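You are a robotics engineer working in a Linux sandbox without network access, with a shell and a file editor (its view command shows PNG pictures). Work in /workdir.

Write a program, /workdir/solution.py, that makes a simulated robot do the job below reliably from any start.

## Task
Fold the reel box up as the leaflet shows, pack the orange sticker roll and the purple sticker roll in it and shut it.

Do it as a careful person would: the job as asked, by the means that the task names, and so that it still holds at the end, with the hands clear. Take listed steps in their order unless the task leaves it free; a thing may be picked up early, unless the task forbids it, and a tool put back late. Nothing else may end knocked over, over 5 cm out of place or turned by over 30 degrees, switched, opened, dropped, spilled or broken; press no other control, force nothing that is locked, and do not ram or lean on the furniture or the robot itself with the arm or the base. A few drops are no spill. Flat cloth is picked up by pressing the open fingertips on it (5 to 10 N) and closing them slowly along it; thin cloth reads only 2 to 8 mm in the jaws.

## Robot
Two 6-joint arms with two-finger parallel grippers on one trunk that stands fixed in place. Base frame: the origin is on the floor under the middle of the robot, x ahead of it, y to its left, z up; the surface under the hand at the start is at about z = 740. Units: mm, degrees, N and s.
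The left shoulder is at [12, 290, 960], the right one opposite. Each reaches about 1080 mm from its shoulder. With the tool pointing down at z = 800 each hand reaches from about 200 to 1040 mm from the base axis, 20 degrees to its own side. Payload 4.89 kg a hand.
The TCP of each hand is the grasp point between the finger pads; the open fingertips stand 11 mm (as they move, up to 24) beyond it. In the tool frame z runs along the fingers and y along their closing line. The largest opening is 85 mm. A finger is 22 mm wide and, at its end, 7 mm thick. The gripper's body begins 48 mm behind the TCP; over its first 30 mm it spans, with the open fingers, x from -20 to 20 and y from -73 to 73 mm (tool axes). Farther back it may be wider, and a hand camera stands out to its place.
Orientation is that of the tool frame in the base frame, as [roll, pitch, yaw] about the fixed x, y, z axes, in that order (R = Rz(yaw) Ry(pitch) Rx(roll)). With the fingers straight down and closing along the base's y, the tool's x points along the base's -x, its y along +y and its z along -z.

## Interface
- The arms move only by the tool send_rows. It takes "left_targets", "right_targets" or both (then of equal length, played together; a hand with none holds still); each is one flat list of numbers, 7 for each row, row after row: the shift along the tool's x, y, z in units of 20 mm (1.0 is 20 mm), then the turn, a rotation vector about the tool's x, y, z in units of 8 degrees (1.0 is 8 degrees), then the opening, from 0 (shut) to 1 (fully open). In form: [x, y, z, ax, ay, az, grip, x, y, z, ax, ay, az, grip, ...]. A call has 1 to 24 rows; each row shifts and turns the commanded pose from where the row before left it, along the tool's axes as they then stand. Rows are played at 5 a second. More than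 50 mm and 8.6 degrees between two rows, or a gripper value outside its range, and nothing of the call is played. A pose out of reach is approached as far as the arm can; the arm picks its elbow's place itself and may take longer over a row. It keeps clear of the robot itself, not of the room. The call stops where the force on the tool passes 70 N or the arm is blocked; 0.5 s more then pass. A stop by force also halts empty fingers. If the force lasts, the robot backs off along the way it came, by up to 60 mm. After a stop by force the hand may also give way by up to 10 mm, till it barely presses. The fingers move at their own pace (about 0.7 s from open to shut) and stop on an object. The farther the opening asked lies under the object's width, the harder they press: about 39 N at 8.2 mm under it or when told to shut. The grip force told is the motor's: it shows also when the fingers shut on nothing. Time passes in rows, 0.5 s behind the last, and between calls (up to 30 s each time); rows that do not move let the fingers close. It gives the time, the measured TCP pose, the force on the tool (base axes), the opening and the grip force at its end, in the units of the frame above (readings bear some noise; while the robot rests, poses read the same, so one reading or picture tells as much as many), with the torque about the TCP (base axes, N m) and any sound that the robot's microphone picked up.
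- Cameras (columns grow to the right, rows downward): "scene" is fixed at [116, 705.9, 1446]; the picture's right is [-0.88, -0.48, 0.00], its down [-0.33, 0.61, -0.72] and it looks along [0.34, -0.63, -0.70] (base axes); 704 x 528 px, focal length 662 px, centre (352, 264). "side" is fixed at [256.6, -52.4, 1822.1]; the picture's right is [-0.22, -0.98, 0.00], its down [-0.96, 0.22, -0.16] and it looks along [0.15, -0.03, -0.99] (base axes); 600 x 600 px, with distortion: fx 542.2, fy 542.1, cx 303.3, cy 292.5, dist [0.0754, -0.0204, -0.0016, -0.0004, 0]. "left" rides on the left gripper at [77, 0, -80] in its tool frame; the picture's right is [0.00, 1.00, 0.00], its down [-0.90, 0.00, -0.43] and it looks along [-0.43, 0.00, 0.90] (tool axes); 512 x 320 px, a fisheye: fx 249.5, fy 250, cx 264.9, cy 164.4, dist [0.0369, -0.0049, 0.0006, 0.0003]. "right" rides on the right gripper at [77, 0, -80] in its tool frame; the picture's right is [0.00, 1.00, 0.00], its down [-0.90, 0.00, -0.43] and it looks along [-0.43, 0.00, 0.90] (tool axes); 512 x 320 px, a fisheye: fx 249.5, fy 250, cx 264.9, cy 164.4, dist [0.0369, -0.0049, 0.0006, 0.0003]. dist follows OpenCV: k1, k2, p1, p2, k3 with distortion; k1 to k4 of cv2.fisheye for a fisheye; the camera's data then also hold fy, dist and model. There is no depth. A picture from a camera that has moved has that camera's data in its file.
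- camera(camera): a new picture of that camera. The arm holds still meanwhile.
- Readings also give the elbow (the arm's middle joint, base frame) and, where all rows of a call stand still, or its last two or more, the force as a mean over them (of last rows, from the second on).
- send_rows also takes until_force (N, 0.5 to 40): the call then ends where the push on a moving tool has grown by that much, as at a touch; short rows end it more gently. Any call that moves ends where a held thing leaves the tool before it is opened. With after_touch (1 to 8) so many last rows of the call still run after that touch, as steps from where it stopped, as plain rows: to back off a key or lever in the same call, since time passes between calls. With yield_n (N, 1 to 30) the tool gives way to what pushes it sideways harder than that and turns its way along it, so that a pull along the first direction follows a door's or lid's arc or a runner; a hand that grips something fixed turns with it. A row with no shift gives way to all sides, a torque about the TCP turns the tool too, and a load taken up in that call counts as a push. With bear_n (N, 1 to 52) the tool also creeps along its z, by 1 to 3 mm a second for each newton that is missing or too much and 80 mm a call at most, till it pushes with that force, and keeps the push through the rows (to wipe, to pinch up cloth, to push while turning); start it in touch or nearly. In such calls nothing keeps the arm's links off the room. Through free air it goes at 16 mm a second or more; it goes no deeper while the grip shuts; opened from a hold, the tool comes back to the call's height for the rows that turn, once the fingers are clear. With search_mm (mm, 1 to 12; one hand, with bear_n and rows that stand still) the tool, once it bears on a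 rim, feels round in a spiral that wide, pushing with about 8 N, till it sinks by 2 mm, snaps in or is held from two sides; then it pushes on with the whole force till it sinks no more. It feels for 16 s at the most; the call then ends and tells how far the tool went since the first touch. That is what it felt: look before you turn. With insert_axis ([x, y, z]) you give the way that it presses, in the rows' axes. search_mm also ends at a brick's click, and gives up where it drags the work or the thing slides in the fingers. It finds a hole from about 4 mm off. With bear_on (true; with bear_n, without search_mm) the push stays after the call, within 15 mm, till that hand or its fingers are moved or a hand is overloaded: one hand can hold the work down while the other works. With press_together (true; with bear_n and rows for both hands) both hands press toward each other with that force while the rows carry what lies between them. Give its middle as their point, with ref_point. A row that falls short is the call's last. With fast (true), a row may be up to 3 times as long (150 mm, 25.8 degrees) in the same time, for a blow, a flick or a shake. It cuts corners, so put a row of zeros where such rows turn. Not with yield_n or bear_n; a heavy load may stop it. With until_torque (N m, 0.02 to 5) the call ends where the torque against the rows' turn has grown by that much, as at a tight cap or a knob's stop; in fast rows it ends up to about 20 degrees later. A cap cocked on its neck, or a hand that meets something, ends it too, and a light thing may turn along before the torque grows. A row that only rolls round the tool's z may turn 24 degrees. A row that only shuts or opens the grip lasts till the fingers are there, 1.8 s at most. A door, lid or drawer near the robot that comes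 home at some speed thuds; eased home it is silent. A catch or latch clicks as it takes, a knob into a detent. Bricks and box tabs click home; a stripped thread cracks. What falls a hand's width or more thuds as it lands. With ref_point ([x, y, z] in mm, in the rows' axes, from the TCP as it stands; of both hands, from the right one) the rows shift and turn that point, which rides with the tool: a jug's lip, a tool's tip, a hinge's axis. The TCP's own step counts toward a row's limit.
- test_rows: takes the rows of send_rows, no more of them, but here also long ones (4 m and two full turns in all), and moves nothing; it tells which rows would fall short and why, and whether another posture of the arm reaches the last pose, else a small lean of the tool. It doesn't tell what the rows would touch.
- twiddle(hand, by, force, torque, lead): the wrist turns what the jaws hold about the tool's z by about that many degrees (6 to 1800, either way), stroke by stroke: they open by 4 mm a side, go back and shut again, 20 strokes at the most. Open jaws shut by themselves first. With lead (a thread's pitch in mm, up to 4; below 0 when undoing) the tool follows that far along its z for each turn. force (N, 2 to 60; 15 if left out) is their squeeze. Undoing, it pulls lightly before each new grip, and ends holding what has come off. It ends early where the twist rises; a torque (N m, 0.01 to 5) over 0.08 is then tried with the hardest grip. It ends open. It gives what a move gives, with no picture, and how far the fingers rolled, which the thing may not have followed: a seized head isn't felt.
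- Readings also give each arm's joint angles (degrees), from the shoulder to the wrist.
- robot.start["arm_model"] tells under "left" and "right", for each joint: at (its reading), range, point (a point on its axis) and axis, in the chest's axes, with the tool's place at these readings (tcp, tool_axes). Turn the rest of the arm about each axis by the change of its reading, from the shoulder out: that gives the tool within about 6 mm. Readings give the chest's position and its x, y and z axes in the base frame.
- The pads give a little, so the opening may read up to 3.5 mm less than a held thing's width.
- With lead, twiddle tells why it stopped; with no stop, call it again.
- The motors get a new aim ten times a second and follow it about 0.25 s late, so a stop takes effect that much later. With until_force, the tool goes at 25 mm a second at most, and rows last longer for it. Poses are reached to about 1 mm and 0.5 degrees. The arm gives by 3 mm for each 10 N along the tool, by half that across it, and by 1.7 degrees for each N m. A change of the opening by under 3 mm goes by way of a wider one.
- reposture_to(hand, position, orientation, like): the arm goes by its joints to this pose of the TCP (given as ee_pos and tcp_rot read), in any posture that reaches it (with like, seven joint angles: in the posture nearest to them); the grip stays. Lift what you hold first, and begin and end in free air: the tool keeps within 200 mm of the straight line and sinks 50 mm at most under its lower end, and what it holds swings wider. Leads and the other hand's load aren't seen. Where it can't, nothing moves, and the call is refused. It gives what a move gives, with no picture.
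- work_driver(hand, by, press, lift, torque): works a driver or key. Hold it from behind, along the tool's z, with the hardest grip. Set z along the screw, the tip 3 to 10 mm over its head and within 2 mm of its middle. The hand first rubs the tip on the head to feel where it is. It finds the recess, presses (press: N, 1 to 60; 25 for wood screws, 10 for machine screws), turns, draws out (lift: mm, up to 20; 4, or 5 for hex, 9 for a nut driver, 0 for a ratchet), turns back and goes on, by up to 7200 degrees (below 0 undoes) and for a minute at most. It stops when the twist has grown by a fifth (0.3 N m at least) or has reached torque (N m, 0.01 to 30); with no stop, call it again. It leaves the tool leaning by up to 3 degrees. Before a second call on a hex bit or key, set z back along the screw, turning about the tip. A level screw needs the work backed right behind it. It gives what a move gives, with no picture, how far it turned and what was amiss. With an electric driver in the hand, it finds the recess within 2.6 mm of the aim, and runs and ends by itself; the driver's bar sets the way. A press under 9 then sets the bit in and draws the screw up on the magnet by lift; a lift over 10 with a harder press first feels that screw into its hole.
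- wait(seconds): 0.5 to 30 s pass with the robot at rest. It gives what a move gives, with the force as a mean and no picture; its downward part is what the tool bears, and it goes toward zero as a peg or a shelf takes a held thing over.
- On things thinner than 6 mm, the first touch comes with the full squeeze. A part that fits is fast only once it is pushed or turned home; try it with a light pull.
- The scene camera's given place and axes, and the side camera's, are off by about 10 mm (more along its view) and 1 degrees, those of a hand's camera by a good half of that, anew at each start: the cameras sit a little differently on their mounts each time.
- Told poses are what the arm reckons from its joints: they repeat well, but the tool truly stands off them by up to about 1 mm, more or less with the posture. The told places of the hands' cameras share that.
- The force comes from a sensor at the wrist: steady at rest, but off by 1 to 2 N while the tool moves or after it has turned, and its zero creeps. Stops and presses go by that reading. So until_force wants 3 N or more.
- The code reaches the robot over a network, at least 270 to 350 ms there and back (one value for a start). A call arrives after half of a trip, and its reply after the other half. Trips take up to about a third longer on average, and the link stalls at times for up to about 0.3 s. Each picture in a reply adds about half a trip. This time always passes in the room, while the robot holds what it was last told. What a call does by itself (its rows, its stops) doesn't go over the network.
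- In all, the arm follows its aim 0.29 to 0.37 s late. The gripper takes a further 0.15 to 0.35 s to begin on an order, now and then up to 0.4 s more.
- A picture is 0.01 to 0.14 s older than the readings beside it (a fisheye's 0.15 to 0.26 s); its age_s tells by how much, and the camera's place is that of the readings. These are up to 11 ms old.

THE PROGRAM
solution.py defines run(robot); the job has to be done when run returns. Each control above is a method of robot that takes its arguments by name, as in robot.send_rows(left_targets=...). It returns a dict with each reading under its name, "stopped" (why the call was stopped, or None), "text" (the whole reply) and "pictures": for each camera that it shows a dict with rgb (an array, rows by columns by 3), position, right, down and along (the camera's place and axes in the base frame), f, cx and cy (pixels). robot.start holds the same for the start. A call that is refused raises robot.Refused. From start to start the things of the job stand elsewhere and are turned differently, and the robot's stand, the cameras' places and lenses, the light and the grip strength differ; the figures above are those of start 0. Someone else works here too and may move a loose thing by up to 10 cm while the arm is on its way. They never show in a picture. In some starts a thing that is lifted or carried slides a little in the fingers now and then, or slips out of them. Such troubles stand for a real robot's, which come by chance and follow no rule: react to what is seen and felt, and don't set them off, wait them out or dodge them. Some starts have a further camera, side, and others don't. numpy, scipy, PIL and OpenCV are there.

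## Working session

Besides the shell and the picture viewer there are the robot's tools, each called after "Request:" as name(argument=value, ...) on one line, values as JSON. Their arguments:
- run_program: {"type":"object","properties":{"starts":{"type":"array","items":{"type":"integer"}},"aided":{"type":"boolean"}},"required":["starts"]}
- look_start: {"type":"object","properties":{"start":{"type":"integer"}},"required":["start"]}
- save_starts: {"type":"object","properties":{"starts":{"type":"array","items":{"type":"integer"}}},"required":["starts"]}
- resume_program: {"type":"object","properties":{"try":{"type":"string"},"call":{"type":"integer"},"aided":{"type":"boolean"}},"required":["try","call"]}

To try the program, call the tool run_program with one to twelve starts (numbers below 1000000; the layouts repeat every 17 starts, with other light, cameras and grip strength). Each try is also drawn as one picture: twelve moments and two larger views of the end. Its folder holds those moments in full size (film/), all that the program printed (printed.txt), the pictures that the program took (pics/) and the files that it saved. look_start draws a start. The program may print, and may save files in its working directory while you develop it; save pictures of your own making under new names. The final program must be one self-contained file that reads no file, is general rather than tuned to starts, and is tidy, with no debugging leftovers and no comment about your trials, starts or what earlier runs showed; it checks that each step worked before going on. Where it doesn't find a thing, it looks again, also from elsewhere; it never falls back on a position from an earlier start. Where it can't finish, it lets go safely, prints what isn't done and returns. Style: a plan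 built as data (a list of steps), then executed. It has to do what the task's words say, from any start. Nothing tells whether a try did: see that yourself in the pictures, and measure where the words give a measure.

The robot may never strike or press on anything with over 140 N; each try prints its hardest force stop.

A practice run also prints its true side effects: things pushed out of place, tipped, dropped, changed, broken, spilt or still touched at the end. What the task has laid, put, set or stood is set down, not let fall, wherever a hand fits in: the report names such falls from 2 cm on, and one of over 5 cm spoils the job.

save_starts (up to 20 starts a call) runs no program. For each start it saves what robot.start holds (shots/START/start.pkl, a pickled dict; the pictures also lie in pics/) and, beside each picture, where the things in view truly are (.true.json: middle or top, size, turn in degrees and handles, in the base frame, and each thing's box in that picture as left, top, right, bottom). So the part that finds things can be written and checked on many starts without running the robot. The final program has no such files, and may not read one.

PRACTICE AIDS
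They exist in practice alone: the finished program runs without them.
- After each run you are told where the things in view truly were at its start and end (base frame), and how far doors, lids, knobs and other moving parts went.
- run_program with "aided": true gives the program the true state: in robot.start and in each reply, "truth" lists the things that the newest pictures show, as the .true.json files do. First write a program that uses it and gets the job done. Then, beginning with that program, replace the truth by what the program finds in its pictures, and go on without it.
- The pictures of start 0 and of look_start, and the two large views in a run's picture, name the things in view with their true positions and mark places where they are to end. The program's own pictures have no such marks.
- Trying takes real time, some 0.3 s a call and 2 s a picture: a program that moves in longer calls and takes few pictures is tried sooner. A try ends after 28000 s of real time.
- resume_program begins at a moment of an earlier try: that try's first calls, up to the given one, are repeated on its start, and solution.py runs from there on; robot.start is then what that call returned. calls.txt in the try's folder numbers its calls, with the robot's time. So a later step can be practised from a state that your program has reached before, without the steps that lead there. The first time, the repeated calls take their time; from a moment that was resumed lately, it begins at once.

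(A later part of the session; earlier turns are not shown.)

```bash
cd /workdir && ls && wc -l src/*.py && awk 'length>120' src/*.py | head && diff -rq src src_v4; cat build.py
```

```text
__pycache__
build.py
cams.py
dev
geo.py
lg.sh
mk.sh
mont.py
pics
rect.py
runs
shots
sm.sh
solution.py
src
src_v1
src_v2
src_v3
src_v4
src_v5
start0
vl.sh
  228 src/a_core.py
  100 src/b_box.py
  174 src/c_see.py
   97 src/d_room.py
  267 src/e_job.py
  320 src/f_skills.py
  164 src/g_pack.py
  115 src/h_plan.py
 1465 total
Files src/c_see.py and src_v4/c_see.py differ
Files src/e_job.py and src_v4/e_job.py differ
import sys,glob,base64,zlib,py_compile
# build.py final | dev [stop] | resume RUN CALL [stop] ; extra files after --
a=sys.argv[1:]; extra=a[a.index('--')+1:] if '--' in a else []; a=a[:a.index('--')] if '--' in a else a
s=''.join(open(f).read() for f in sorted(glob.glob('src/*.py')))
if a[0]!='final':
    res=None; call=0
    if a[0]=='resume':
        call=int(a[2]); res=base64.b64encode(zlib.compress(open(glob.glob(f'runs/{a[1]}*/state_{call}.pkl')[0],'rb').read())).decode(); a=a[2:]
    s+=f'\nRESUME={res!r}\nCALL0={call}\nSTOP={a[1] if len(a)>1 else 0}\n'+open('dev/hook.py').read()+''.join(open(f).read() for f in extra)
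open('solution.py','w').write(s); py_compile.compile('solution.py',doraise=True); print(len(s.split('\n')),'lines')
```

```bash
cd /workdir && cat src/a_core.py src/b_*.py
```

```text
"""Fold the reel box from its flat blank, pack two sticker rolls in it and shut it.

Lengths are in mm, angles in degrees, forces in N.  The box frame has its origin on
the table under the middle of the base panel: x points to the side away from the
robot, y toward the lid and z up.  The lid hand is the one on the lid's side, the
front hand the other.
"""
import re
from collections import Counter, namedtuple
from contextlib import suppress

import cv2
import numpy as np
from scipy.optimize import least_squares
from scipy.spatial.transform import Rotation

TABLE = 740.0
HANDS = ("left", "right")
SHOULDER = {"left": np.array([60.0, 420.0]), "right": np.array([60.0, -420.0])}
SHOULDER_Z, UPPER_ARM, FOREARM, NEAREST = 960.0, 425.0, 392.0, 275.0
WRIST, WRIST_ASIDE, WRIST_AHEAD = 266.0, 134.0, 100.0
DOWN, TO_ROBOT, TO_LID, TO_FRONT = (0, 0, -1), (-1, 0, 0), (0, 1, 0), (0, -1, 0)
FULL = 85.0
ROW_UNITS = np.array([20, 20, 20, 8, 8, 8])
Pose = namedtuple("Pose", "place axes opening")


class Trouble(Exception):
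    """A step has not gone as planned."""


def cs(angle):
    return np.cos(np.radians(angle)), np.sin(np.radians(angle))


def unit(vector):
    return vector / np.linalg.norm(vector, axis=-1, keepdims=True)


def turn(axis, angle):
    return Rotation.from_rotvec(unit(axis) * np.radians(angle)).as_matrix()


def tip_reach(opening):
    """How far the fingertips stand beyond the TCP at this opening."""
    return np.sqrt(57.5 ** 2 - (opening / 2 - 5.7) ** 2) - 33


def tool_pose(tip, along=DOWN, camera_side=TO_ROBOT, opening=0.0):
    """The pose that puts the middle between the fingertips at tip (base frame)."""
    z = unit(along)
    x = unit(camera_side - z * np.dot(camera_side, z))
    return Pose(np.asarray(tip, float) - z * tip_reach(opening),
                np.column_stack([x, np.cross(z, x), z]), opening)


def tip_of(pose):
    return pose.place + pose.axes[:, 2] * tip_reach(pose.opening)


def change(start, end):
    """The shift and the turn from one pose to another, in the axes of the first."""
    return np.concatenate([(end.place - start.place) @ start.axes,
                           Rotation.from_matrix(start.axes.T @ end.axes).as_rotvec(degrees=True)])


def between(start, end, share):
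    spin = Rotation.from_rotvec(share * change(start, end)[3:], degrees=True).as_matrix()
    return Pose(start.place + share * (end.place - start.place), start.axes @ spin, end.opening)


def arm_joints(hand, tips, along):
    """The shoulder, the wrist's bend, its middle and the elbow's axis, for a tool along that way at tips."""
    side, wrist = 1 if hand == "left" else -1, tips - WRIST * np.asarray(along)
    x, y = (wrist[..., :2] - SHOULDER[hand]).T
    heading = np.arctan2(y, x) + side * np.arcsin(WRIST_ASIDE / np.maximum(np.hypot(x, y), WRIST_ASIDE))
    across = np.stack([-np.sin(heading), np.cos(heading), 0 * heading], axis=-1)
    shoulder = (*SHOULDER[hand], SHOULDER_Z) - side * WRIST_ASIDE * across
    return shoulder, wrist - WRIST_AHEAD * unit(np.cross(along, across)), wrist, across


def reach_margin(hand, tips, along):
    """How far inside the arm's reach these fingertip places lie, for a tool along that way."""
    shoulder, bend, wrist, _ = arm_joints(hand, tips, along)
    return np.min([np.linalg.norm(wrist[..., :2] - SHOULDER[hand], axis=-1) - NEAREST, wrist[..., 0] - 200,
                   UPPER_ARM + FOREARM - np.linalg.norm(bend - shoulder, axis=-1)], axis=0)


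def arm_line(hand, tips, along, camera_side):
    """Points along an arm for each of many tool poses: two on the hand, then the wrist, three on the upper arm."""
    shoulder, bend, wrist, across = arm_joints(hand, tips, along)
    outward = across if hand == "left" else -across
    length = np.linalg.norm(bend - shoulder, axis=1, keepdims=True)
    cos = np.minimum((UPPER_ARM ** 2 - FOREARM ** 2 + length ** 2) / (2 * length * UPPER_ARM), 1)
    to_elbow = unit(bend - shoulder) * cos + np.cross(unit(bend - shoulder), across) * np.sqrt(1 - cos ** 2)
    forearm = bend + WRIST_ASIDE * outward
    return np.array([tips - 104 * along, tips - 104 * along + 60 * camera_side, wrist + 60 * along,
                     *np.linspace(wrist, bend, 3), *np.linspace(bend, forearm, 3)[1:],
                     forearm - 70 * np.cross(across, (0, 0, 1)),
                     *(shoulder - 16 * outward + reach * to_elbow for reach in (0, 100, 200))])


def arm_gap(one, other):
    """How much room two such arms leave between them; the hands themselves may come close."""
    radii = np.repeat([55, 61, 85], [2, 7, 3])
    needed = np.add.outer(radii, radii)
    needed[:2, :-3] = needed[:-3, :2] = 0
    return np.min(np.linalg.norm(one[:, None] - other, axis=-1) - needed[..., None], axis=(0, 1))


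def within_reach(hand, tip):
    """The place nearest to tip, at its height, that the hand reaches with ease."""
    out = tip[:2] - SHOULDER[hand]
    farthest = np.sqrt((UPPER_ARM + FOREARM - 20) ** 2 - (tip[2] + WRIST - SHOULDER_Z) ** 2) + WRIST_AHEAD
    x, y = SHOULDER[hand] + unit(out) * np.clip(np.linalg.norm(out), NEAREST + 25, farthest)
    return np.array([max(x, 260), y, tip[2]])


# ------------------------------------------------------------------------- arms

class Arms:
    """Plays absolute poses as the robot's relative rows and keeps its readings."""

    def __init__(self, robot):
        self.robot = robot
        self.reading = robot.start
        self.clicked = False
        self.aim = {hand: self.measured(hand, min(self.width(hand), FULL)) for hand in HANDS}

    def measured(self, hand, opening):
        axes = Rotation.from_euler("xyz", self.reading[hand + "_tcp_rot"], degrees=True)
        return Pose(np.array(self.reading[hand + "_ee_pos"], float), axes.as_matrix(), opening)

    def width(self, hand):
        return self.reading[hand + "_grip_width"]

    def holds(self, hand):
        return self.width(hand) > 1.5 and self.reading[hand + "_grasp_force"] > 5

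    def force(self, hand):
        return np.array(self.reading[hand + "_force"], float)

    def tip(self, hand):
        return tip_of(self.measured(hand, self.width(hand)))

    def adopt(self, hand, share=1.0):
        """Count further rows from where the hand is measured to be, wholly or in part."""
        self.aim[hand] = between(self.aim[hand], self.measured(hand, self.aim[hand].opening), share)

    def shifted(self, hand, shift=(0, 0, 0), opening=None):
        aim = self.aim[hand]
        return Pose(aim.place + shift, aim.axes, aim.opening if opening is None else opening)

    def take(self, reading):
        self.reading = reading
        self.clicked |= "click" in reading["text"]

    def wait(self, seconds):
        self.take(self.robot.wait(seconds=seconds))

    def picture(self, camera):
        return self.robot.camera(camera=camera)["pictures"][camera]

    def stations(self, paths, step, swing):
        """The hands' poses, row by row, on their way through the paths in time with each other."""
        stations, last = [], self.aim
        for i in range(max(map(len, paths.values()))):
            goal = {hand: path[min(i, len(path) - 1)] for hand, path in paths.items()}
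            sizes = [np.linalg.norm(np.reshape(change(last[hand], goal[hand]), (2, 3)), axis=1) / (step, swing)
                     for hand in paths]
            count = max(int(np.ceil(np.max(sizes) - 1e-6)), 1)
            stations += [{hand: between(last[hand], goal[hand], k / count) for hand in paths}
                         for k in range(1, count + 1)]
            last = goal
        return stations

    def move(self, paths, step=40, swing=8, **options):
        """Play the paths; tell whether a touch that was asked for has ended them."""
        stations = self.stations(paths, step, swing)
        while stations:
            batch, targets = stations[:24], {}
            for hand in paths:
                poses = [self.aim[hand]] + [station[hand] for station in batch]
                targets[hand + "_targets"] = [
                    float(value) for start, end in zip(poses, poses[1:])
                    for value in (*change(start, end) / ROW_UNITS, end.opening / FULL)]
            self.take(self.robot.send_rows(**targets, **options))
            why = self.reading["stopped"]
            if not why:
                self.aim.update(batch[-1])
                stations = stations[24:]
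                if "leant on" in self.reading["text"]:
                    raise Trouble("an arm touches something")
                continue
            row = re.search(r"row (\d+)", why)
            done = min(int(row[1]), len(batch)) - 1 if row else 0
            reached = {**self.aim, **batch[done]}
            self.aim = {hand: self.measured(hand, reached[hand].opening) for hand in HANDS}
            if "left the tool" in why and any(hand + " hand" in why and reached[hand].opening for hand in paths):
                stations = self.stations({hand: [station[hand] for station in stations[done:]] for hand in paths},
                                         step, swing)
            elif "as was asked" in why:
                return True
            else:
                raise Trouble(why)
        return False

    def travel(self, paths):
        """Move through free air and come to rest; tell whether the hands have arrived."""
        for _ in range(3):
            self.move(paths)
            self.wait(0.5)
            astray = {hand: path[-1:] for hand, path in paths.items() if self.astray(hand)}
            for hand in paths:
                self.adopt(hand, 1.0 if hand in astray else 0.5)
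            if not astray:
                return True
            paths = astray
        return False

    def release(self, hand, opening, distance):
        """Open the fingers, then draw them back along their own length."""
        self.move({hand: [self.shifted(hand, opening=opening)] * 5})
        self.move({hand: [self.shifted(hand, -distance * self.aim[hand].axes[:, 2])]})

    def astray(self, hand):
        miss = change(self.aim[hand], self.measured(hand, 0))
        return np.linalg.norm(miss[:3]) > 3 or np.linalg.norm(miss[3:]) > 1.7


# -------------------------------------------------------------------------- box

Panel = namedtuple("Panel", "parent crease out outline")
HALF_CARD = 1.5
SIDE_X, EAR_Y, WING_X = 74.1, 75.7, 69.5
FRONT_Y, BACK_Y, LID_Y, FLAP_Y = -79.2, 79.0, 127.0, 275.0
WALL, LID, WING, FLAP = 48.0, FLAP_Y - LID_Y, 39.9, 39.7
WALL_TOP_Y = -75.7


def blank_panels():
    """The flat blank: each panel's parent, a point of its crease, its way out and its outline."""
    def whole(*half):
        return [*half, *((-x, y) for x, y in reversed(half))]

    panels = {
        "base": Panel(None, (0, 0), (0, 1), whole((SIDE_X, FRONT_Y), (SIDE_X, BACK_Y))),
        "front wall": Panel("base", (0, FRONT_Y), (0, -1), whole((74, FRONT_Y), (74, -127.2))),
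        "wall top": Panel("front wall", (0, -127.2), (0, -1), whole((71, -127.2), (71, -134.1))),
        "inner wall": Panel("wall top", (0, -134.1), (0, -1), whole(
            (71, -134.1), (68.5, -180), (56, -180), (55, -182.9), (25, -182.9), (24, -180))),
        "back wall": Panel("base", (0, BACK_Y), (0, 1), whole((74, BACK_Y), (74, LID_Y))),
        "lid": Panel("back wall", (0, LID_Y), (0, 1), whole((70.9, LID_Y), (70.9, FLAP_Y))),
        "flap": Panel("lid", (0, FLAP_Y), (0, 1), whole((65, FLAP_Y), (53, FLAP_Y + FLAP))),
    }
    halves = {
        "side": ("base", (SIDE_X, 0), (1, 0),
                 [(SIDE_X, -EAR_Y), (122, -EAR_Y), (122, EAR_Y), (SIDE_X, EAR_Y)]),
        "front ear": ("{} side", (98, -EAR_Y), (0, -1),
                      [(75.7, -EAR_Y), (120.1, -EAR_Y), (120.1, -118), (109.2, -135.7), (75.7, -135.7)]),
        "back ear": ("{} side", (98, EAR_Y), (0, 1),
                     [(75.7, EAR_Y), (120.1, EAR_Y), (120.1, 113), (109.2, 130.9), (75.7, 130.9)]),
        "wing": ("lid", (WING_X, 210), (1, 0),
                 [(WING_X, 132), (92, 144.5), (109.4, 177), (109.4, 253.5), (WING_X, 268)]),
    }
    for side, sign in (("far", 1), ("near", -1)):
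        for name, (parent, *points, outline) in halves.items():
            crease, out, *outline = [(sign * x, y) for x, y in points + outline]
            panels[f"{side} {name}"] = Panel(parent.format(side), crease, out, outline)
    return panels


def rim_samples(outline, spacing=6):
    """Points along an outline in the card's middle plane, and the way it runs at each."""
    corners = np.column_stack([outline, np.full(len(outline), HALF_CARD)])
    points, ways = [], []
    for start, end in zip(corners, np.roll(corners, -1, axis=0)):
        count = int(np.ceil(np.linalg.norm(end - start) / spacing))
        points += [start + (end - start) * k / count for k in range(count)]
        ways += [np.zeros(3)] + [unit(end - start)] * (count - 1)
    return np.array(points), np.array(ways)


PANELS = blank_panels()
RIMS = {name: rim_samples(panel.outline) for name, panel in PANELS.items()}
RIM_ENDS = np.cumsum([len(points) for points, _ in RIMS.values()])[:-1]


class Box:
    """Where the box lies (x, y, yaw) and how far each of its creases is folded."""

    def __init__(self, place, folds=None):
        self.place = np.array(place, float)
        self.folds = {**dict.fromkeys(PANELS, 0.0), **(folds or {})}
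        self.mirror = 1 if cs(self.place[2])[0] >= 0 else -1
        self.origin = np.array([*self.place[:2], TABLE])
        self.axes = turn((0, 0, 1), self.place[2]) * (self.mirror, 1, 1)
        self.hands = dict(zip(("lid", "front"), HANDS[::self.mirror]))

    def at(self, place):
        return Box(place, self.folds)

    def folded(self, folds):
        return Box(self.place, {**self.folds, **folds})

    def point(self, local):
        return self.origin + np.asarray(local, float) @ self.axes.T

    def local(self, point):
        return (point - self.origin) @ self.axes

    def tool(self, tip, along=DOWN, camera_side=TO_ROBOT, opening=0.0):
        return tool_pose(self.point(tip), self.axes @ along, self.axes @ camera_side, opening)

    def rim(self):
        """The edge samples of all panels, their directions and their panels' normals."""
        frames, points, ways, normals = {None: (self.axes, self.origin)}, [], [], []
        for name, panel in PANELS.items():
            axes, origin = frames[panel.parent]
            if self.folds[name]:
                fold = turn((panel.out[1], -panel.out[0], 0), self.folds[name])
                crease = np.array([*panel.crease, HALF_CARD])
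                axes, origin = axes @ fold, origin + axes @ (crease - fold @ crease)
            frames[name] = axes, origin
            points.append(origin + RIMS[name][0] @ axes.T)
            ways.append(RIMS[name][1] @ axes.T)
            normals.append(np.broadcast_to(axes[:, 2], ways[-1].shape))
        return np.vstack(points), np.vstack(ways), np.vstack(normals)
```

```bash
cd /workdir && cat src/c_*.py src/d_*.py
```

```text
# ----------------------------------------------------------------------- seeing

class Camera:
    """What is learnt about a hand's camera: its colour cast and how it sits on its mount."""

    def __init__(self):
        self.table_tint = None
        self.mount = np.zeros(6)


def greenest_tint(tints):
    """The tint round which the greenest pixels cluster."""
    pale = tints.sum(axis=1)
    tint = np.median(tints[pale <= np.percentile(pale, 8)], axis=0)
    for _ in range(3):
        tint = np.median(tints[np.linalg.norm(tints - tint, axis=1) < 0.08], axis=0)
    return tint


class View:
    """A picture of a hand's camera, with its pixels sorted by colour."""

    def __init__(self, picture, camera):
        self.camera, self.picture = camera, picture
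        rgb = cv2.GaussianBlur(picture["rgb"].astype(np.float32), (0, 0), 0.8) + 4
        tint = np.log(rgb[..., ::2] / rgb[..., 1:2])
        lit = rgb.max(axis=2) > 38
        if camera.table_tint is None:
            camera.table_tint = greenest_tint(tint[lit])
        red, blue = np.moveaxis(tint - camera.table_tint, 2, 0)
        red = np.where(rgb[..., 0] > 253, np.maximum(red, 0.6), red)
        self.table = lit & (red < 0.12) & (blue < 0.15) & (red + blue < 0.2)
        self.rolls = {"orange": lit & (red > 0.55) & (blue < -0.36),
                      "purple": lit & (red > 0.35) & (blue > 0.4)}
        self.card = lit & (red > 0.26) & (blue < -0.02) & ~self.rolls["orange"]
        self.evidence = self.card.astype(np.float32) - self.table
        self.warmth = rgb[..., 0] - rgb[..., 1] * np.float32(np.exp(camera.table_tint[0] + 0.19))
        self.contrast = np.hypot(*np.gradient(np.log(rgb.mean(axis=2) + 4)))

    def project(self, points):
        shot, mount = self.picture, self.camera.mount
        axes = np.column_stack([shot["right"], shot["down"], shot["along"]])
        seen = ((points - np.asarray(shot["position"])) @ axes - mount[:3]) \
            @ Rotation.from_rotvec(mount[3:], degrees=True).as_matrix()
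        radius = np.hypot(seen[..., 0], seen[..., 1]) + 1e-9
        angle = np.minimum(np.arctan2(radius, seen[..., 2]), 1.6)
        scale = angle * np.polyval([*shot["dist"][::-1], 1], angle ** 2) / radius
        return seen[..., :2] * scale[..., None] * (shot["f"], shot["fy"]) + (shot["cx"], shot["cy"])

    def silhouette(self, rim_points):
        mask = np.zeros(self.card.shape, np.uint8)
        for outline in np.split(np.int32(self.project(rim_points) * 8), RIM_ENDS):
            cv2.fillPoly(mask, [outline], 1, shift=3)
        return mask

    def edges(self, box, reach):
        """Pair the box's outline against the table with edges seen within reach pixels.

        Gives the samples' indices, the card faces they lie on, the outward directions,
        the pixels seen, and how many samples the picture speaks against.
        """
        points, ways, normals = box.rim()
        mask, centre = self.silhouette(points), self.project(points)
        across = (self.project(points + ways) - centre)[:, ::-1] * (1, -1)
        index = np.tile(np.flatnonzero(np.linalg.norm(across, axis=1) > 0.2), 2)
        out = across[index] / np.linalg.norm(across[index], axis=1)[:, None]
        out[len(index) // 2:] *= -1
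        thickness = self.project(points + normals * HALF_CARD)[index] - centre[index]
        face = np.sign(np.sum(thickness * out, axis=1))[:, None]
        start = centre[index] + face * thickness

        def profile(image, steps):
            return sample(image, start[:, None] + out[:, None] * np.reshape(steps, (1, -1, 1)))

        outline = profile(mask.astype(np.float32), [1.8, 3, 5]).max(axis=1) < 0.3
        index, face, out, start = index[outline], face[outline], out[outline], start[outline]
        steps = np.arange(-reach - 4, reach + 5)
        kind, warmth = profile(self.evidence, steps), profile(self.warmth, steps)
        slope = warmth[:, 2:-4] - warmth[:, 4:-2]
        valid = (kind[:, 1:-7] + kind[:, :-8] > 1) & (kind[:, 7:-1] + kind[:, 8:] < -1)
        best = np.argmax(valid * slope[:, 1:-1] / (1 + (steps[4:-4] / reach) ** 2), axis=1)
        before, peak, after = (slope[np.arange(len(best)), best + k] for k in range(3))
        found = valid[np.arange(len(best)), best] & (2 * peak > before + after)
        offset = best - reach + np.clip(
            (after - before) / np.maximum(4 * peak - 2 * before - 2 * after, 1e-3), -1, 1)
        against = (kind[:, reach] < -0.5) | (kind[:, -reach - 1] > 0.5)
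        seen = start + out * offset[:, None]
        return index[found], face[found], out[found], seen[found], int(against.sum())


def sample(image, pixels):
    if not pixels.size:
        return np.zeros(pixels.shape[:-1])
    return cv2.remap(image, pixels.astype(np.float32), None, cv2.INTER_LINEAR)


def overlap(views, box):
    """Card pixels less table pixels within the box's silhouette."""
    points = box.rim()[0]
    return sum(np.vdot(view.silhouette(points), view.evidence) for view in views)


def climb(score, start, steps, rounds=4):
    """Pattern search for the highest score, with steps that halve."""
    best, top = np.array(start, float), score(start)
    for step in np.outer(0.5 ** np.arange(rounds), steps):
        for _ in range(12):
            tries = best + np.vstack([np.diag(step), -np.diag(step)])
            scores = [score(values) for values in tries]
            if max(scores) <= top:
                break
            best, top = tries[np.argmax(scores)], max(scores)
    return best, top


def fit_edges(views, box, creases=(), cameras=(), reaches=(10, 5, 3), trust=20.0):
    """Fit the box's place, the given creases and the given cameras' mounts to the edges seen.

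    Gives the box and the share of its outline that agrees with the pictures.
    """
    prior = np.concatenate([box.place, [box.folds[name] for name in creases],
                            np.zeros(6 * len(cameras))])
    spread = np.concatenate([[trust, trust, trust / 2], np.full(len(creases), 15),
                             np.tile([5, 5, 5, 0.6, 0.6, 0.6], len(cameras))])
    values = np.concatenate([prior[:3 + len(creases)], *(camera.mount for camera in cameras)])

    def apply(guess):
        for camera, mount in zip(cameras, guess[3 + len(creases):].reshape(-1, 6)):
            camera.mount = mount
        return box.at(guess[:3]).folded(dict(zip(creases, guess[3:])))

    def misses(guess):
        points, _, normals = apply(guess).rim()
        return np.concatenate([
            np.sum((view.project(points[index] + face * normals[index] * HALF_CARD) - seen) * out, axis=1)
            for view, (index, face, out, seen, _) in zip(views, pairs)])

    def cost(guess):
        miss = misses(guess) / (reach / 4)
        return np.concatenate([np.sign(miss) * np.sqrt(np.log1p(miss ** 2)) / 2, (guess - prior) / spread])

    for reach in reaches:
        pairs = [view.edges(apply(values), reach) for view in views]
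        values = least_squares(cost, values, x_scale=spread, max_nfev=25).x
    agreeing = np.sum(np.abs(misses(values)) < 1.6)
    return apply(values), agreeing / (agreeing + sum(pair[-1] for pair in pairs) + 5)


def angle_by_contrast(views, box, name):
    """How far an ear or a wing, which need not show against the table, is folded: by the contrast along its rim."""
    def contrast(angle):
        points = np.split(box.folded({name: angle}).rim()[0], RIM_ENDS)[list(PANELS).index(name)]
        return sum(sample(view.contrast, view.project(points[None, points[:, 2] > TABLE + 12])).sum()
                   for view in views)

    angles = np.arange(10, 141, 2)
    contrasts = np.array([contrast(angle) for angle in angles])
    return angles[np.argmax((contrasts - np.median(contrasts)) * np.where(abs(angles - 94) < 12, 2, 1))]


def measure(views, box, creases):
    """Find how far the given creases are folded, keeping to what the box expects unless the pictures say otherwise."""
    box, _ = fit_edges(views, box)
    expected = box.folds
    for name in [*creases, *creases[:-1]]:
        doubt = {box.folded({name: expected[name] + angle}): 0.6 * abs(angle) + 25 * bool(angle)
                 for angle in range(-120, 61, 6)}
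        box = max(doubt, key=lambda trial: overlap(views, trial) - doubt[trial]
                  - 300 * max(TABLE - trial.rim()[0][:, 2].min(), 0))
    box, agreement = fit_edges(views, box, creases, reaches=(7, 4, 3))
    raised = [name for name in creases if name.endswith((" ear", " wing")) and box.folds[name] > 10]
    return box.folded({name: angle_by_contrast(views, box, name) for name in raised}), agreement


# -------------------------------------------------------------------------- room

CELL, CORNER = 3.0, np.array([100.0, -800.0])
GRID = np.stack([*np.meshgrid(np.arange(CORNER[0], 1300, CELL), np.arange(CORNER[1], 1000, CELL),
                              indexing="ij"), np.full((400, 600), TABLE)], axis=-1)
TABLE_THICKNESS, ROLL_RADIUS, ROLL_HEIGHT = 30.0, 27.0, 20.0


def disc(radius):
    return cv2.getStructuringElement(cv2.MORPH_ELLIPSE, (2 * round(radius / CELL) + 1,) * 2)


def on_grid(mask, pixels):
    return np.uint8(sample(mask.astype(np.float32), pixels) > 0.5)


def blobs(mask):
    """The outer contours of a mask's patches, the largest first."""
    contours, _ = cv2.findContours(mask, cv2.RETR_EXTERNAL, cv2.CHAIN_APPROX_NONE)
    return sorted(contours, key=cv2.contourArea, reverse=True)


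def middle(contour):
    moments = cv2.moments(contour)
    return CORNER + CELL * np.array([moments["m01"], moments["m10"]]) / moments["m00"]


def distance_to(mask):
    return cv2.distanceTransform(np.uint8(mask == 0), cv2.DIST_L2, 5) * CELL


def look_up(field, points):
    cell = np.int32(np.round((points[..., :2] - CORNER) / CELL))
    return field[np.clip(cell[..., 0], 0, field.shape[0] - 1), np.clip(cell[..., 1], 0, field.shape[1] - 1)]


class Room:
    """A map of the table top: how far each place is from its edge and from what stands on it."""

    def __init__(self, views):
        bare, solid, card, rolls = np.zeros((4, *GRID.shape[:2]), np.uint8)
        for view in views:
            pixels = view.project(GRID)
            green = cv2.morphologyEx(on_grid(view.table, pixels), cv2.MORPH_OPEN, disc(6))
            bare |= green
            solid |= green & on_grid(view.table, view.project(GRID - (0, 0, TABLE_THICKNESS)))
            card |= on_grid(view.card, pixels)
            rolls |= on_grid(view.rolls["orange"] | view.rolls["purple"], pixels)
        patches = [patch for patch in blobs(solid) if cv2.contourArea(patch) * CELL ** 2 > 10000]
        if not patches:
            raise Trouble("the table is not in sight")
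        self.top = cv2.fillConvexPoly(np.zeros_like(bare), cv2.convexHull(np.vstack(patches)), 1)
        self.card = cv2.morphologyEx(card & self.top & (1 - bare), cv2.MORPH_OPEN, disc(20))
        self.unknown = self.top & (1 - bare) & (1 - cv2.dilate(rolls, disc(15)))
        self.inside = distance_to(1 - self.top) - distance_to(self.top)
        self.clear = None

    def mark_obstacles(self, box):
        """Whatever hides the table, apart from the box and the rolls, is an obstacle."""
        covered = np.zeros_like(self.top)
        for outline in np.split((box.rim()[0][:, 1::-1] - CORNER[::-1]) / CELL, RIM_ENDS):
            cv2.fillPoly(covered, [np.int32(outline)], 1)
        hidden = self.unknown & (1 - cv2.dilate(covered, disc(9)))
        self.clear = distance_to(cv2.morphologyEx(hidden, cv2.MORPH_OPEN, disc(15)))


def find_roll(views, colour, room):
    """The middle of the roll of that colour, from the view that shows it best, or None."""
    found = []
    for view in views:
        mask = on_grid(view.rolls[colour], view.project(GRID + (0, 0, 0.85 * ROLL_HEIGHT)))
        for blob in blobs(cv2.morphologyEx(mask, cv2.MORPH_CLOSE, disc(6)))[:6]:
            hull = cv2.convexHull(blob)
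            size = np.sqrt(cv2.contourArea(hull) / np.pi) * CELL
            roundness = size / (cv2.minEnclosingCircle(hull)[1] * CELL)
            if 0.75 < size / ROLL_RADIUS < 1.4 and roundness > 0.7 and look_up(room.inside, middle(hull)) > 0:
                found.append((roundness, middle(hull)))
    return max(found, key=lambda entry: entry[0])[1] if found else None


def find_box(views, box, room, turned=180):
    """The place at which the box, folded as it is and turned by that much at most, best covers the card."""
    patches = blobs(room.card)
    if not patches:
        raise Trouble("no card is in sight")
    centre = box.at((0, 0, 0)).rim()[0].mean(axis=0)

    def placed(values):
        return box.at((*(values[:2] - (turn((0, 0, 1), values[2]) @ centre)[:2]), values[2]))

    def score(values):
        return overlap(views, placed(values))

    starts = sorted(((*middle(patches[0]), box.place[2] + yaw) for yaw in range(-turned, turned, 15)), key=score)[-6:]
    return placed(max((climb(score, start, (24, 24, 8)) for start in starts), key=lambda found: found[1])[0])
```

```bash
cd /workdir && cat src/e_*.py
```

```text
# --------------------------------------------------------------------------- job

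Stance = namedtuple("Stance", "role tip along camera_side opening", defaults=(DOWN, TO_ROBOT, 0.0))
Step = namedtuple("Step", "stage name act details ways folds", defaults=((), (), {}))
SIGN = {"far": 1, "near": -1}
OTHER = {"lid": "front", "front": "lid"}
OWN_SIDE = {"lid": TO_LID, "front": TO_FRONT}
OVERVIEW = {"lid": (0, 200, 280), "front": (0, -100, 280)}
SURVEYS = [[(650, 260, -160), (360, 260, -160)], [(560, 450, 0), (450, 50, -330)]]
SURVEY_HEIGHT, HOVER, DRIFT = 380, 90, 22


def hover_over(height):
    return max(height + 20, HOVER)


def spread_over(places, mirror, local):
    """Where a direction of the box frame points for each of many places of the box."""
    cos, sin = cs(places[:, 2])
    x, y, z = mirror * local[0], local[1], local[2]
    return np.column_stack([cos * x - sin * y, sin * x + cos * y, np.full(len(places), z)])


def points_over(places, mirror, local):
    return spread_over(places, mirror, local) + places * (1, 1, 0) + (0, 0, TABLE)


class Job:
    """What is known of the table, the box and the rolls, and the moves that all steps share."""

    def __init__(self, robot):
        self.arms = Arms(robot)
        self.cameras = {hand: Camera() for hand in HANDS}
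        self.box, self.room = Box((0, 0, 0)), None
        self.rolls, self.packed, self.tried = {}, set(), Counter()

    def views(self, hands=HANDS):
        return [View(self.arms.picture(hand), self.cameras[hand]) for hand in hands]

    def move(self, step=40, swing=8, **paths):
        """Play paths that are given by the hands' roles."""
        self.arms.move({self.box.hands[role]: path for role, path in paths.items()}, step, swing)

    def force(self, role):
        return self.arms.force(self.box.hands[role]) @ self.box.axes

    def rise(self, height, hands=HANDS):
        lifts = {hand: TABLE + height - tip_of(self.arms.aim[hand])[2] for hand in hands}
        paths = {hand: [self.arms.shifted(hand, (0, 0, lift))] for hand, lift in lifts.items() if lift > 5}
        if paths:
            self.arms.move(paths)

    # looking

    def survey(self, rows):
        """Pictures of the whole table from high above."""
        self.rise(SURVEY_HEIGHT - 80)
        views = []
        for x, *ys in rows:
            self.arms.travel({hand: [tool_pose((x, y, TABLE + SURVEY_HEIGHT), opening=FULL)]
                              for hand, y in zip(HANDS, ys)})
            views += self.views()
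        return views

    def overview(self, camera_side=None):
        """Pictures of the box from above its two ends."""
        self.arms.travel({
            hand: [tool_pose(within_reach(hand, self.box.point(OVERVIEW[role])), DOWN,
                             self.box.axes @ OWN_SIDE[role] if camera_side is None else camera_side, FULL)]
            for role, hand in self.box.hands.items()})
        return self.views()

    def note_rolls(self, views):
        """Take down where the rolls in these pictures lie; tell which they are."""
        found = {colour: find_roll(views, colour, self.room) for colour in views[0].rolls}
        found = {colour: spot for colour, spot in found.items() if spot is not None}
        self.rolls.update(found)
        return found

    def look(self, expected=None):
        """Find the box afresh; measure the creases for which a new angle is expected."""
        expected = expected or {}
        for search in (None, None, *SURVEYS):
            if search:
                views = self.survey(search)
                self.box = find_box(views, self.box, Room(views), 60)
            views = self.overview()
            box, agreement = measure(views, self.box.folded(expected), list(expected))
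            if agreement < 0.93 and expected:
                box, agreement = max((box, agreement), measure(views, self.box, list(expected)),
                                     key=lambda fit: fit[1])
            if agreement > 0.75:
                self.box = box
                self.note_rolls(views)
                return
            self.box = self.box.at(climb(lambda place: overlap(views, box.at(place)),
                                         self.box.place, (32, 32, 8), rounds=5)[0])
        raise Trouble("the box does not look as it should")

    def glance(self, role):
        """Make sure from close by that the box still lies where it was seen."""
        views = self.views([self.box.hands[role]])
        box, agreement = fit_edges(views, self.box, trust=5)
        if agreement < 0.6:
            box = box.at(climb(lambda place: overlap(views, box.at(place)), box.place, (24, 24, 6))[0])
        if np.linalg.norm((box.place - self.box.place) * (1, 1, 2)) > 7:
            raise Trouble("the box has moved")

    # making room

    def roll_gap(self, points):
        gaps = [np.linalg.norm(points[..., :2] - spot, axis=-1) - ROLL_RADIUS
                for colour, spot in self.rolls.items() if colour not in self.packed]
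        return np.minimum.reduce([np.full(points.shape[:-1], 999.0), *gaps])

    def placed(self, places, stance):
        """A stance's hand, and its fingertip and directions for each of many places of the box."""
        side, _, along = tool_pose(*stance[1:]).axes.T
        return (self.box.hands[stance.role], points_over(places, self.box.mirror, stance.tip),
                *(spread_over(places, self.box.mirror, way) for way in (along, side)))

    def stance_margin(self, places, stance):
        """How much room and reach a stance has to spare, for each of many places of the box."""
        (hand, tips, along, side), height = self.placed(places, stance), stance.tip[2]
        margins = [reach_margin(hand, tips, along) - 12,
                   reach_margin(hand, tips + (0, 0, hover_over(height) - height), along) - 12,
                   look_up(self.room.clear, tips) - 50]
        if height < 35:
            margins.append(self.roll_gap(tips) - 16)
        if height < 5:
            margins += [look_up(self.room.inside, tips + np.cross(along, side) * stance.opening * half)
                        for half in (-0.5, 0.5)]
        return np.minimum.reduce(margins)

    def way_margin(self, places, way):
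        """The least margin of a way's stances and of the gap between the two arms."""
        holder = arm_line(*self.placed(places, way[1]))
        gaps = [arm_gap(arm_line(*self.placed(places, stance)), holder) for stance in (way[0], *way[2:])]
        return np.min([self.stance_margin(places, stance) for stance in way] + gaps, axis=0)

    def margin(self, step, places=None):
        places = self.box.place[None] if places is None else places
        return np.maximum.reduce([self.way_margin(places, way) for way in step.ways])

    def leeway(self, step, places):
        """The margin of a step, or that of the box's corners beside obstacles if that is less."""
        points, ways, _ = self.box.rim()
        gaps = [look_up(self.room.clear, points_over(places, self.box.mirror, corner)) - DRIFT
                for corner in self.box.local(points[~ways.any(axis=1)])]
        return np.min([self.margin(step, places), *gaps], axis=0)

    def box_gap(self, places):
        """How far the box keeps from rolls and obstacles over all these places."""
        rim = self.box.local(self.box.rim()[0])[::3]
        points = np.array([self.box.at(place).point(rim) for place in places])
        return np.minimum(self.roll_gap(points), look_up(self.room.clear, points)).min()

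    def handles(self):
        """The stances in which a hand can pinch a side that stands up."""
        return [Stance(role, (sign * (SIDE_X + 30 * cos), 0, 30), (-sign * cos, 0, -sin), OWN_SIDE[role], 26)
                for side, sign in SIGN.items() if self.box.folds[f"{side} side"] > 75
                for cos, sin in [cs(self.box.folds[f"{side} side"])] for role in OTHER]

    def best_move(self, steps, spare):
        """The handle and the place, with a free way to it, at which most steps ahead have room."""
        places = self.box.place + np.mgrid[-240:241:10, -240:241:10, -45:46:5].reshape(3, -1).T
        places = places[(self.box.mirror * cs(places[:, 2])[0] > 0.4) & (look_up(self.room.inside, places) > 90)]
        handles = [handle for handle in self.handles() if self.stance_margin(self.box.place[None], handle) > -8]
        if not handles:
            return None, self.box.place
        grips = np.array([self.stance_margin(places, handle) for handle in handles])
        margins = np.minimum.accumulate([self.leeway(steps[0], places) - spare]
                                        + [self.margin(step, places) for step in steps[1:] if step.ways])
        effort = np.linalg.norm((places - self.box.place) * (1, 1, 3), axis=1)
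        merit = (np.clip(margins + 4, 0, 16).sum(axis=0) + 4 * np.minimum(margins[0], 12) - effort / 30
                 + 20 * np.minimum(grips.max(axis=0), 0))
        least_gap = min(self.box_gap([self.box.place]) - 2, 12)
        for i in np.argsort(-merit)[:4000]:
            if self.box_gap([places[i]]) >= least_gap and \
                    self.box_gap(np.linspace(self.box.place, places[i], 9)) >= least_gap:
                return handles[np.argmax(np.minimum(grips[:, i], 30))], places[i]
        return None, self.box.place

    def make_room(self, steps, spare):
        """Move the box to a better place if the next step has not this much room to spare where it lies."""
        for _ in range(3):
            here = self.leeway(steps[0], self.box.place[None])
            if here >= spare:
                return
            handle, place = self.best_move(steps, spare)
            if handle is None or self.leeway(steps[0], place[None]) < here + 3:
                return
            self.slide(handle, place)

    def slide(self, handle, place):
        """Pinch a side and draw the box along the table."""
        def poses(places, opening):
            return {handle.role: [self.box.at(spot).tool(*handle[1:4], opening) for spot in places]}

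        self.stand_aside(OTHER[handle.role], (self.box.place[1], place[1]))
        self.take_stances([handle])
        self.move(**poses([self.box.place] * 5, 0))
        self.move(12, 3, **poses(np.linspace(self.box.place, place, 5), 0))
        self.box = self.box.at(place)
        self.move(**poses([place] * 5, handle.opening))
        self.rise(HOVER)
        self.look()

    def stand_aside(self, role, busy_ys):
        hand = self.box.hands[role]
        y = max(busy_ys) + 300 if hand == "left" else max(min(busy_ys) - 300, -430)
        self.arms.travel({hand: [tool_pose(within_reach(hand, np.array([480, y, TABLE + 320])), opening=FULL)]})

    # beginning and ending a step

    def take_stances(self, stances):
        """Hover, check on the box, then lower the hands, feeling for anything in their way."""
        def poses(height):
            return {self.box.hands[role]: [self.box.tool((x, y, height(z)), *rest)]
                    for role, (x, y, z), *rest in stances}

        if not self.arms.travel(poses(hover_over)):
            raise Trouble("a hand cannot reach its place")
        self.glance(stances[0].role)
        if self.arms.move(poses(lambda z: z + 20), until_force=8):
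            raise Trouble("something lies under a hand")
        self.arms.move(poses(lambda z: z), step=6)

    def bear_down(self, role, force):
        """Make a hand that presses on the box do so with about this force."""
        hand = self.box.hands[role]
        sunk = self.arms.tip(hand)[2] - tip_of(self.arms.aim[hand])[2]
        lift = np.clip(sunk * (1 - force / max(self.arms.force(hand)[2], 10)), -10, 10)
        self.move(6, **{role: [self.arms.shifted(hand, (0, 0, lift))]})

    def perform(self, steps, spare):
        """Do the first of these steps and check the folds that it is to make."""
        step = steps[0]
        if not step.ways:
            return step.act(self, *step.details)
        self.make_room(steps, spare)
        way = max(step.ways, key=lambda way: min(self.way_margin(self.box.place[None], way)[0], 25)
                  - 10 * self.tried[way])
        self.tried[way] += 1
        self.take_stances(way[:2])
        step.act(self, way[0], *step.details)
        self.rise(HOVER)
        self.look({name: expected for name, (_, expected, _) in step.folds.items()})
        for name, (least, _, most) in step.folds.items():
            if not least <= self.box.folds[name] <= most:
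                raise Trouble(f"the {name} stands at {self.box.folds[name]:.0f} degrees")

    def let_go(self):
        """Set down whatever a hand carries, open the fingers a little and lift the hands clear."""
        arms = self.arms
        for hand in filter(arms.holds, HANDS):
            width, height = arms.width(hand), arms.tip(hand)[2] - TABLE
            with suppress(Trouble):
                if width > ROLL_RADIUS:
                    arms.move({hand: [arms.shifted(hand, (0, 0, -height))]}, step=3, until_force=4)
            with suppress(Trouble):
                arms.release(hand, min(width + 12, FULL), 70)
        for _ in range(3):
            with suppress(Trouble):
                return self.rise(SURVEY_HEIGHT - 120)
```

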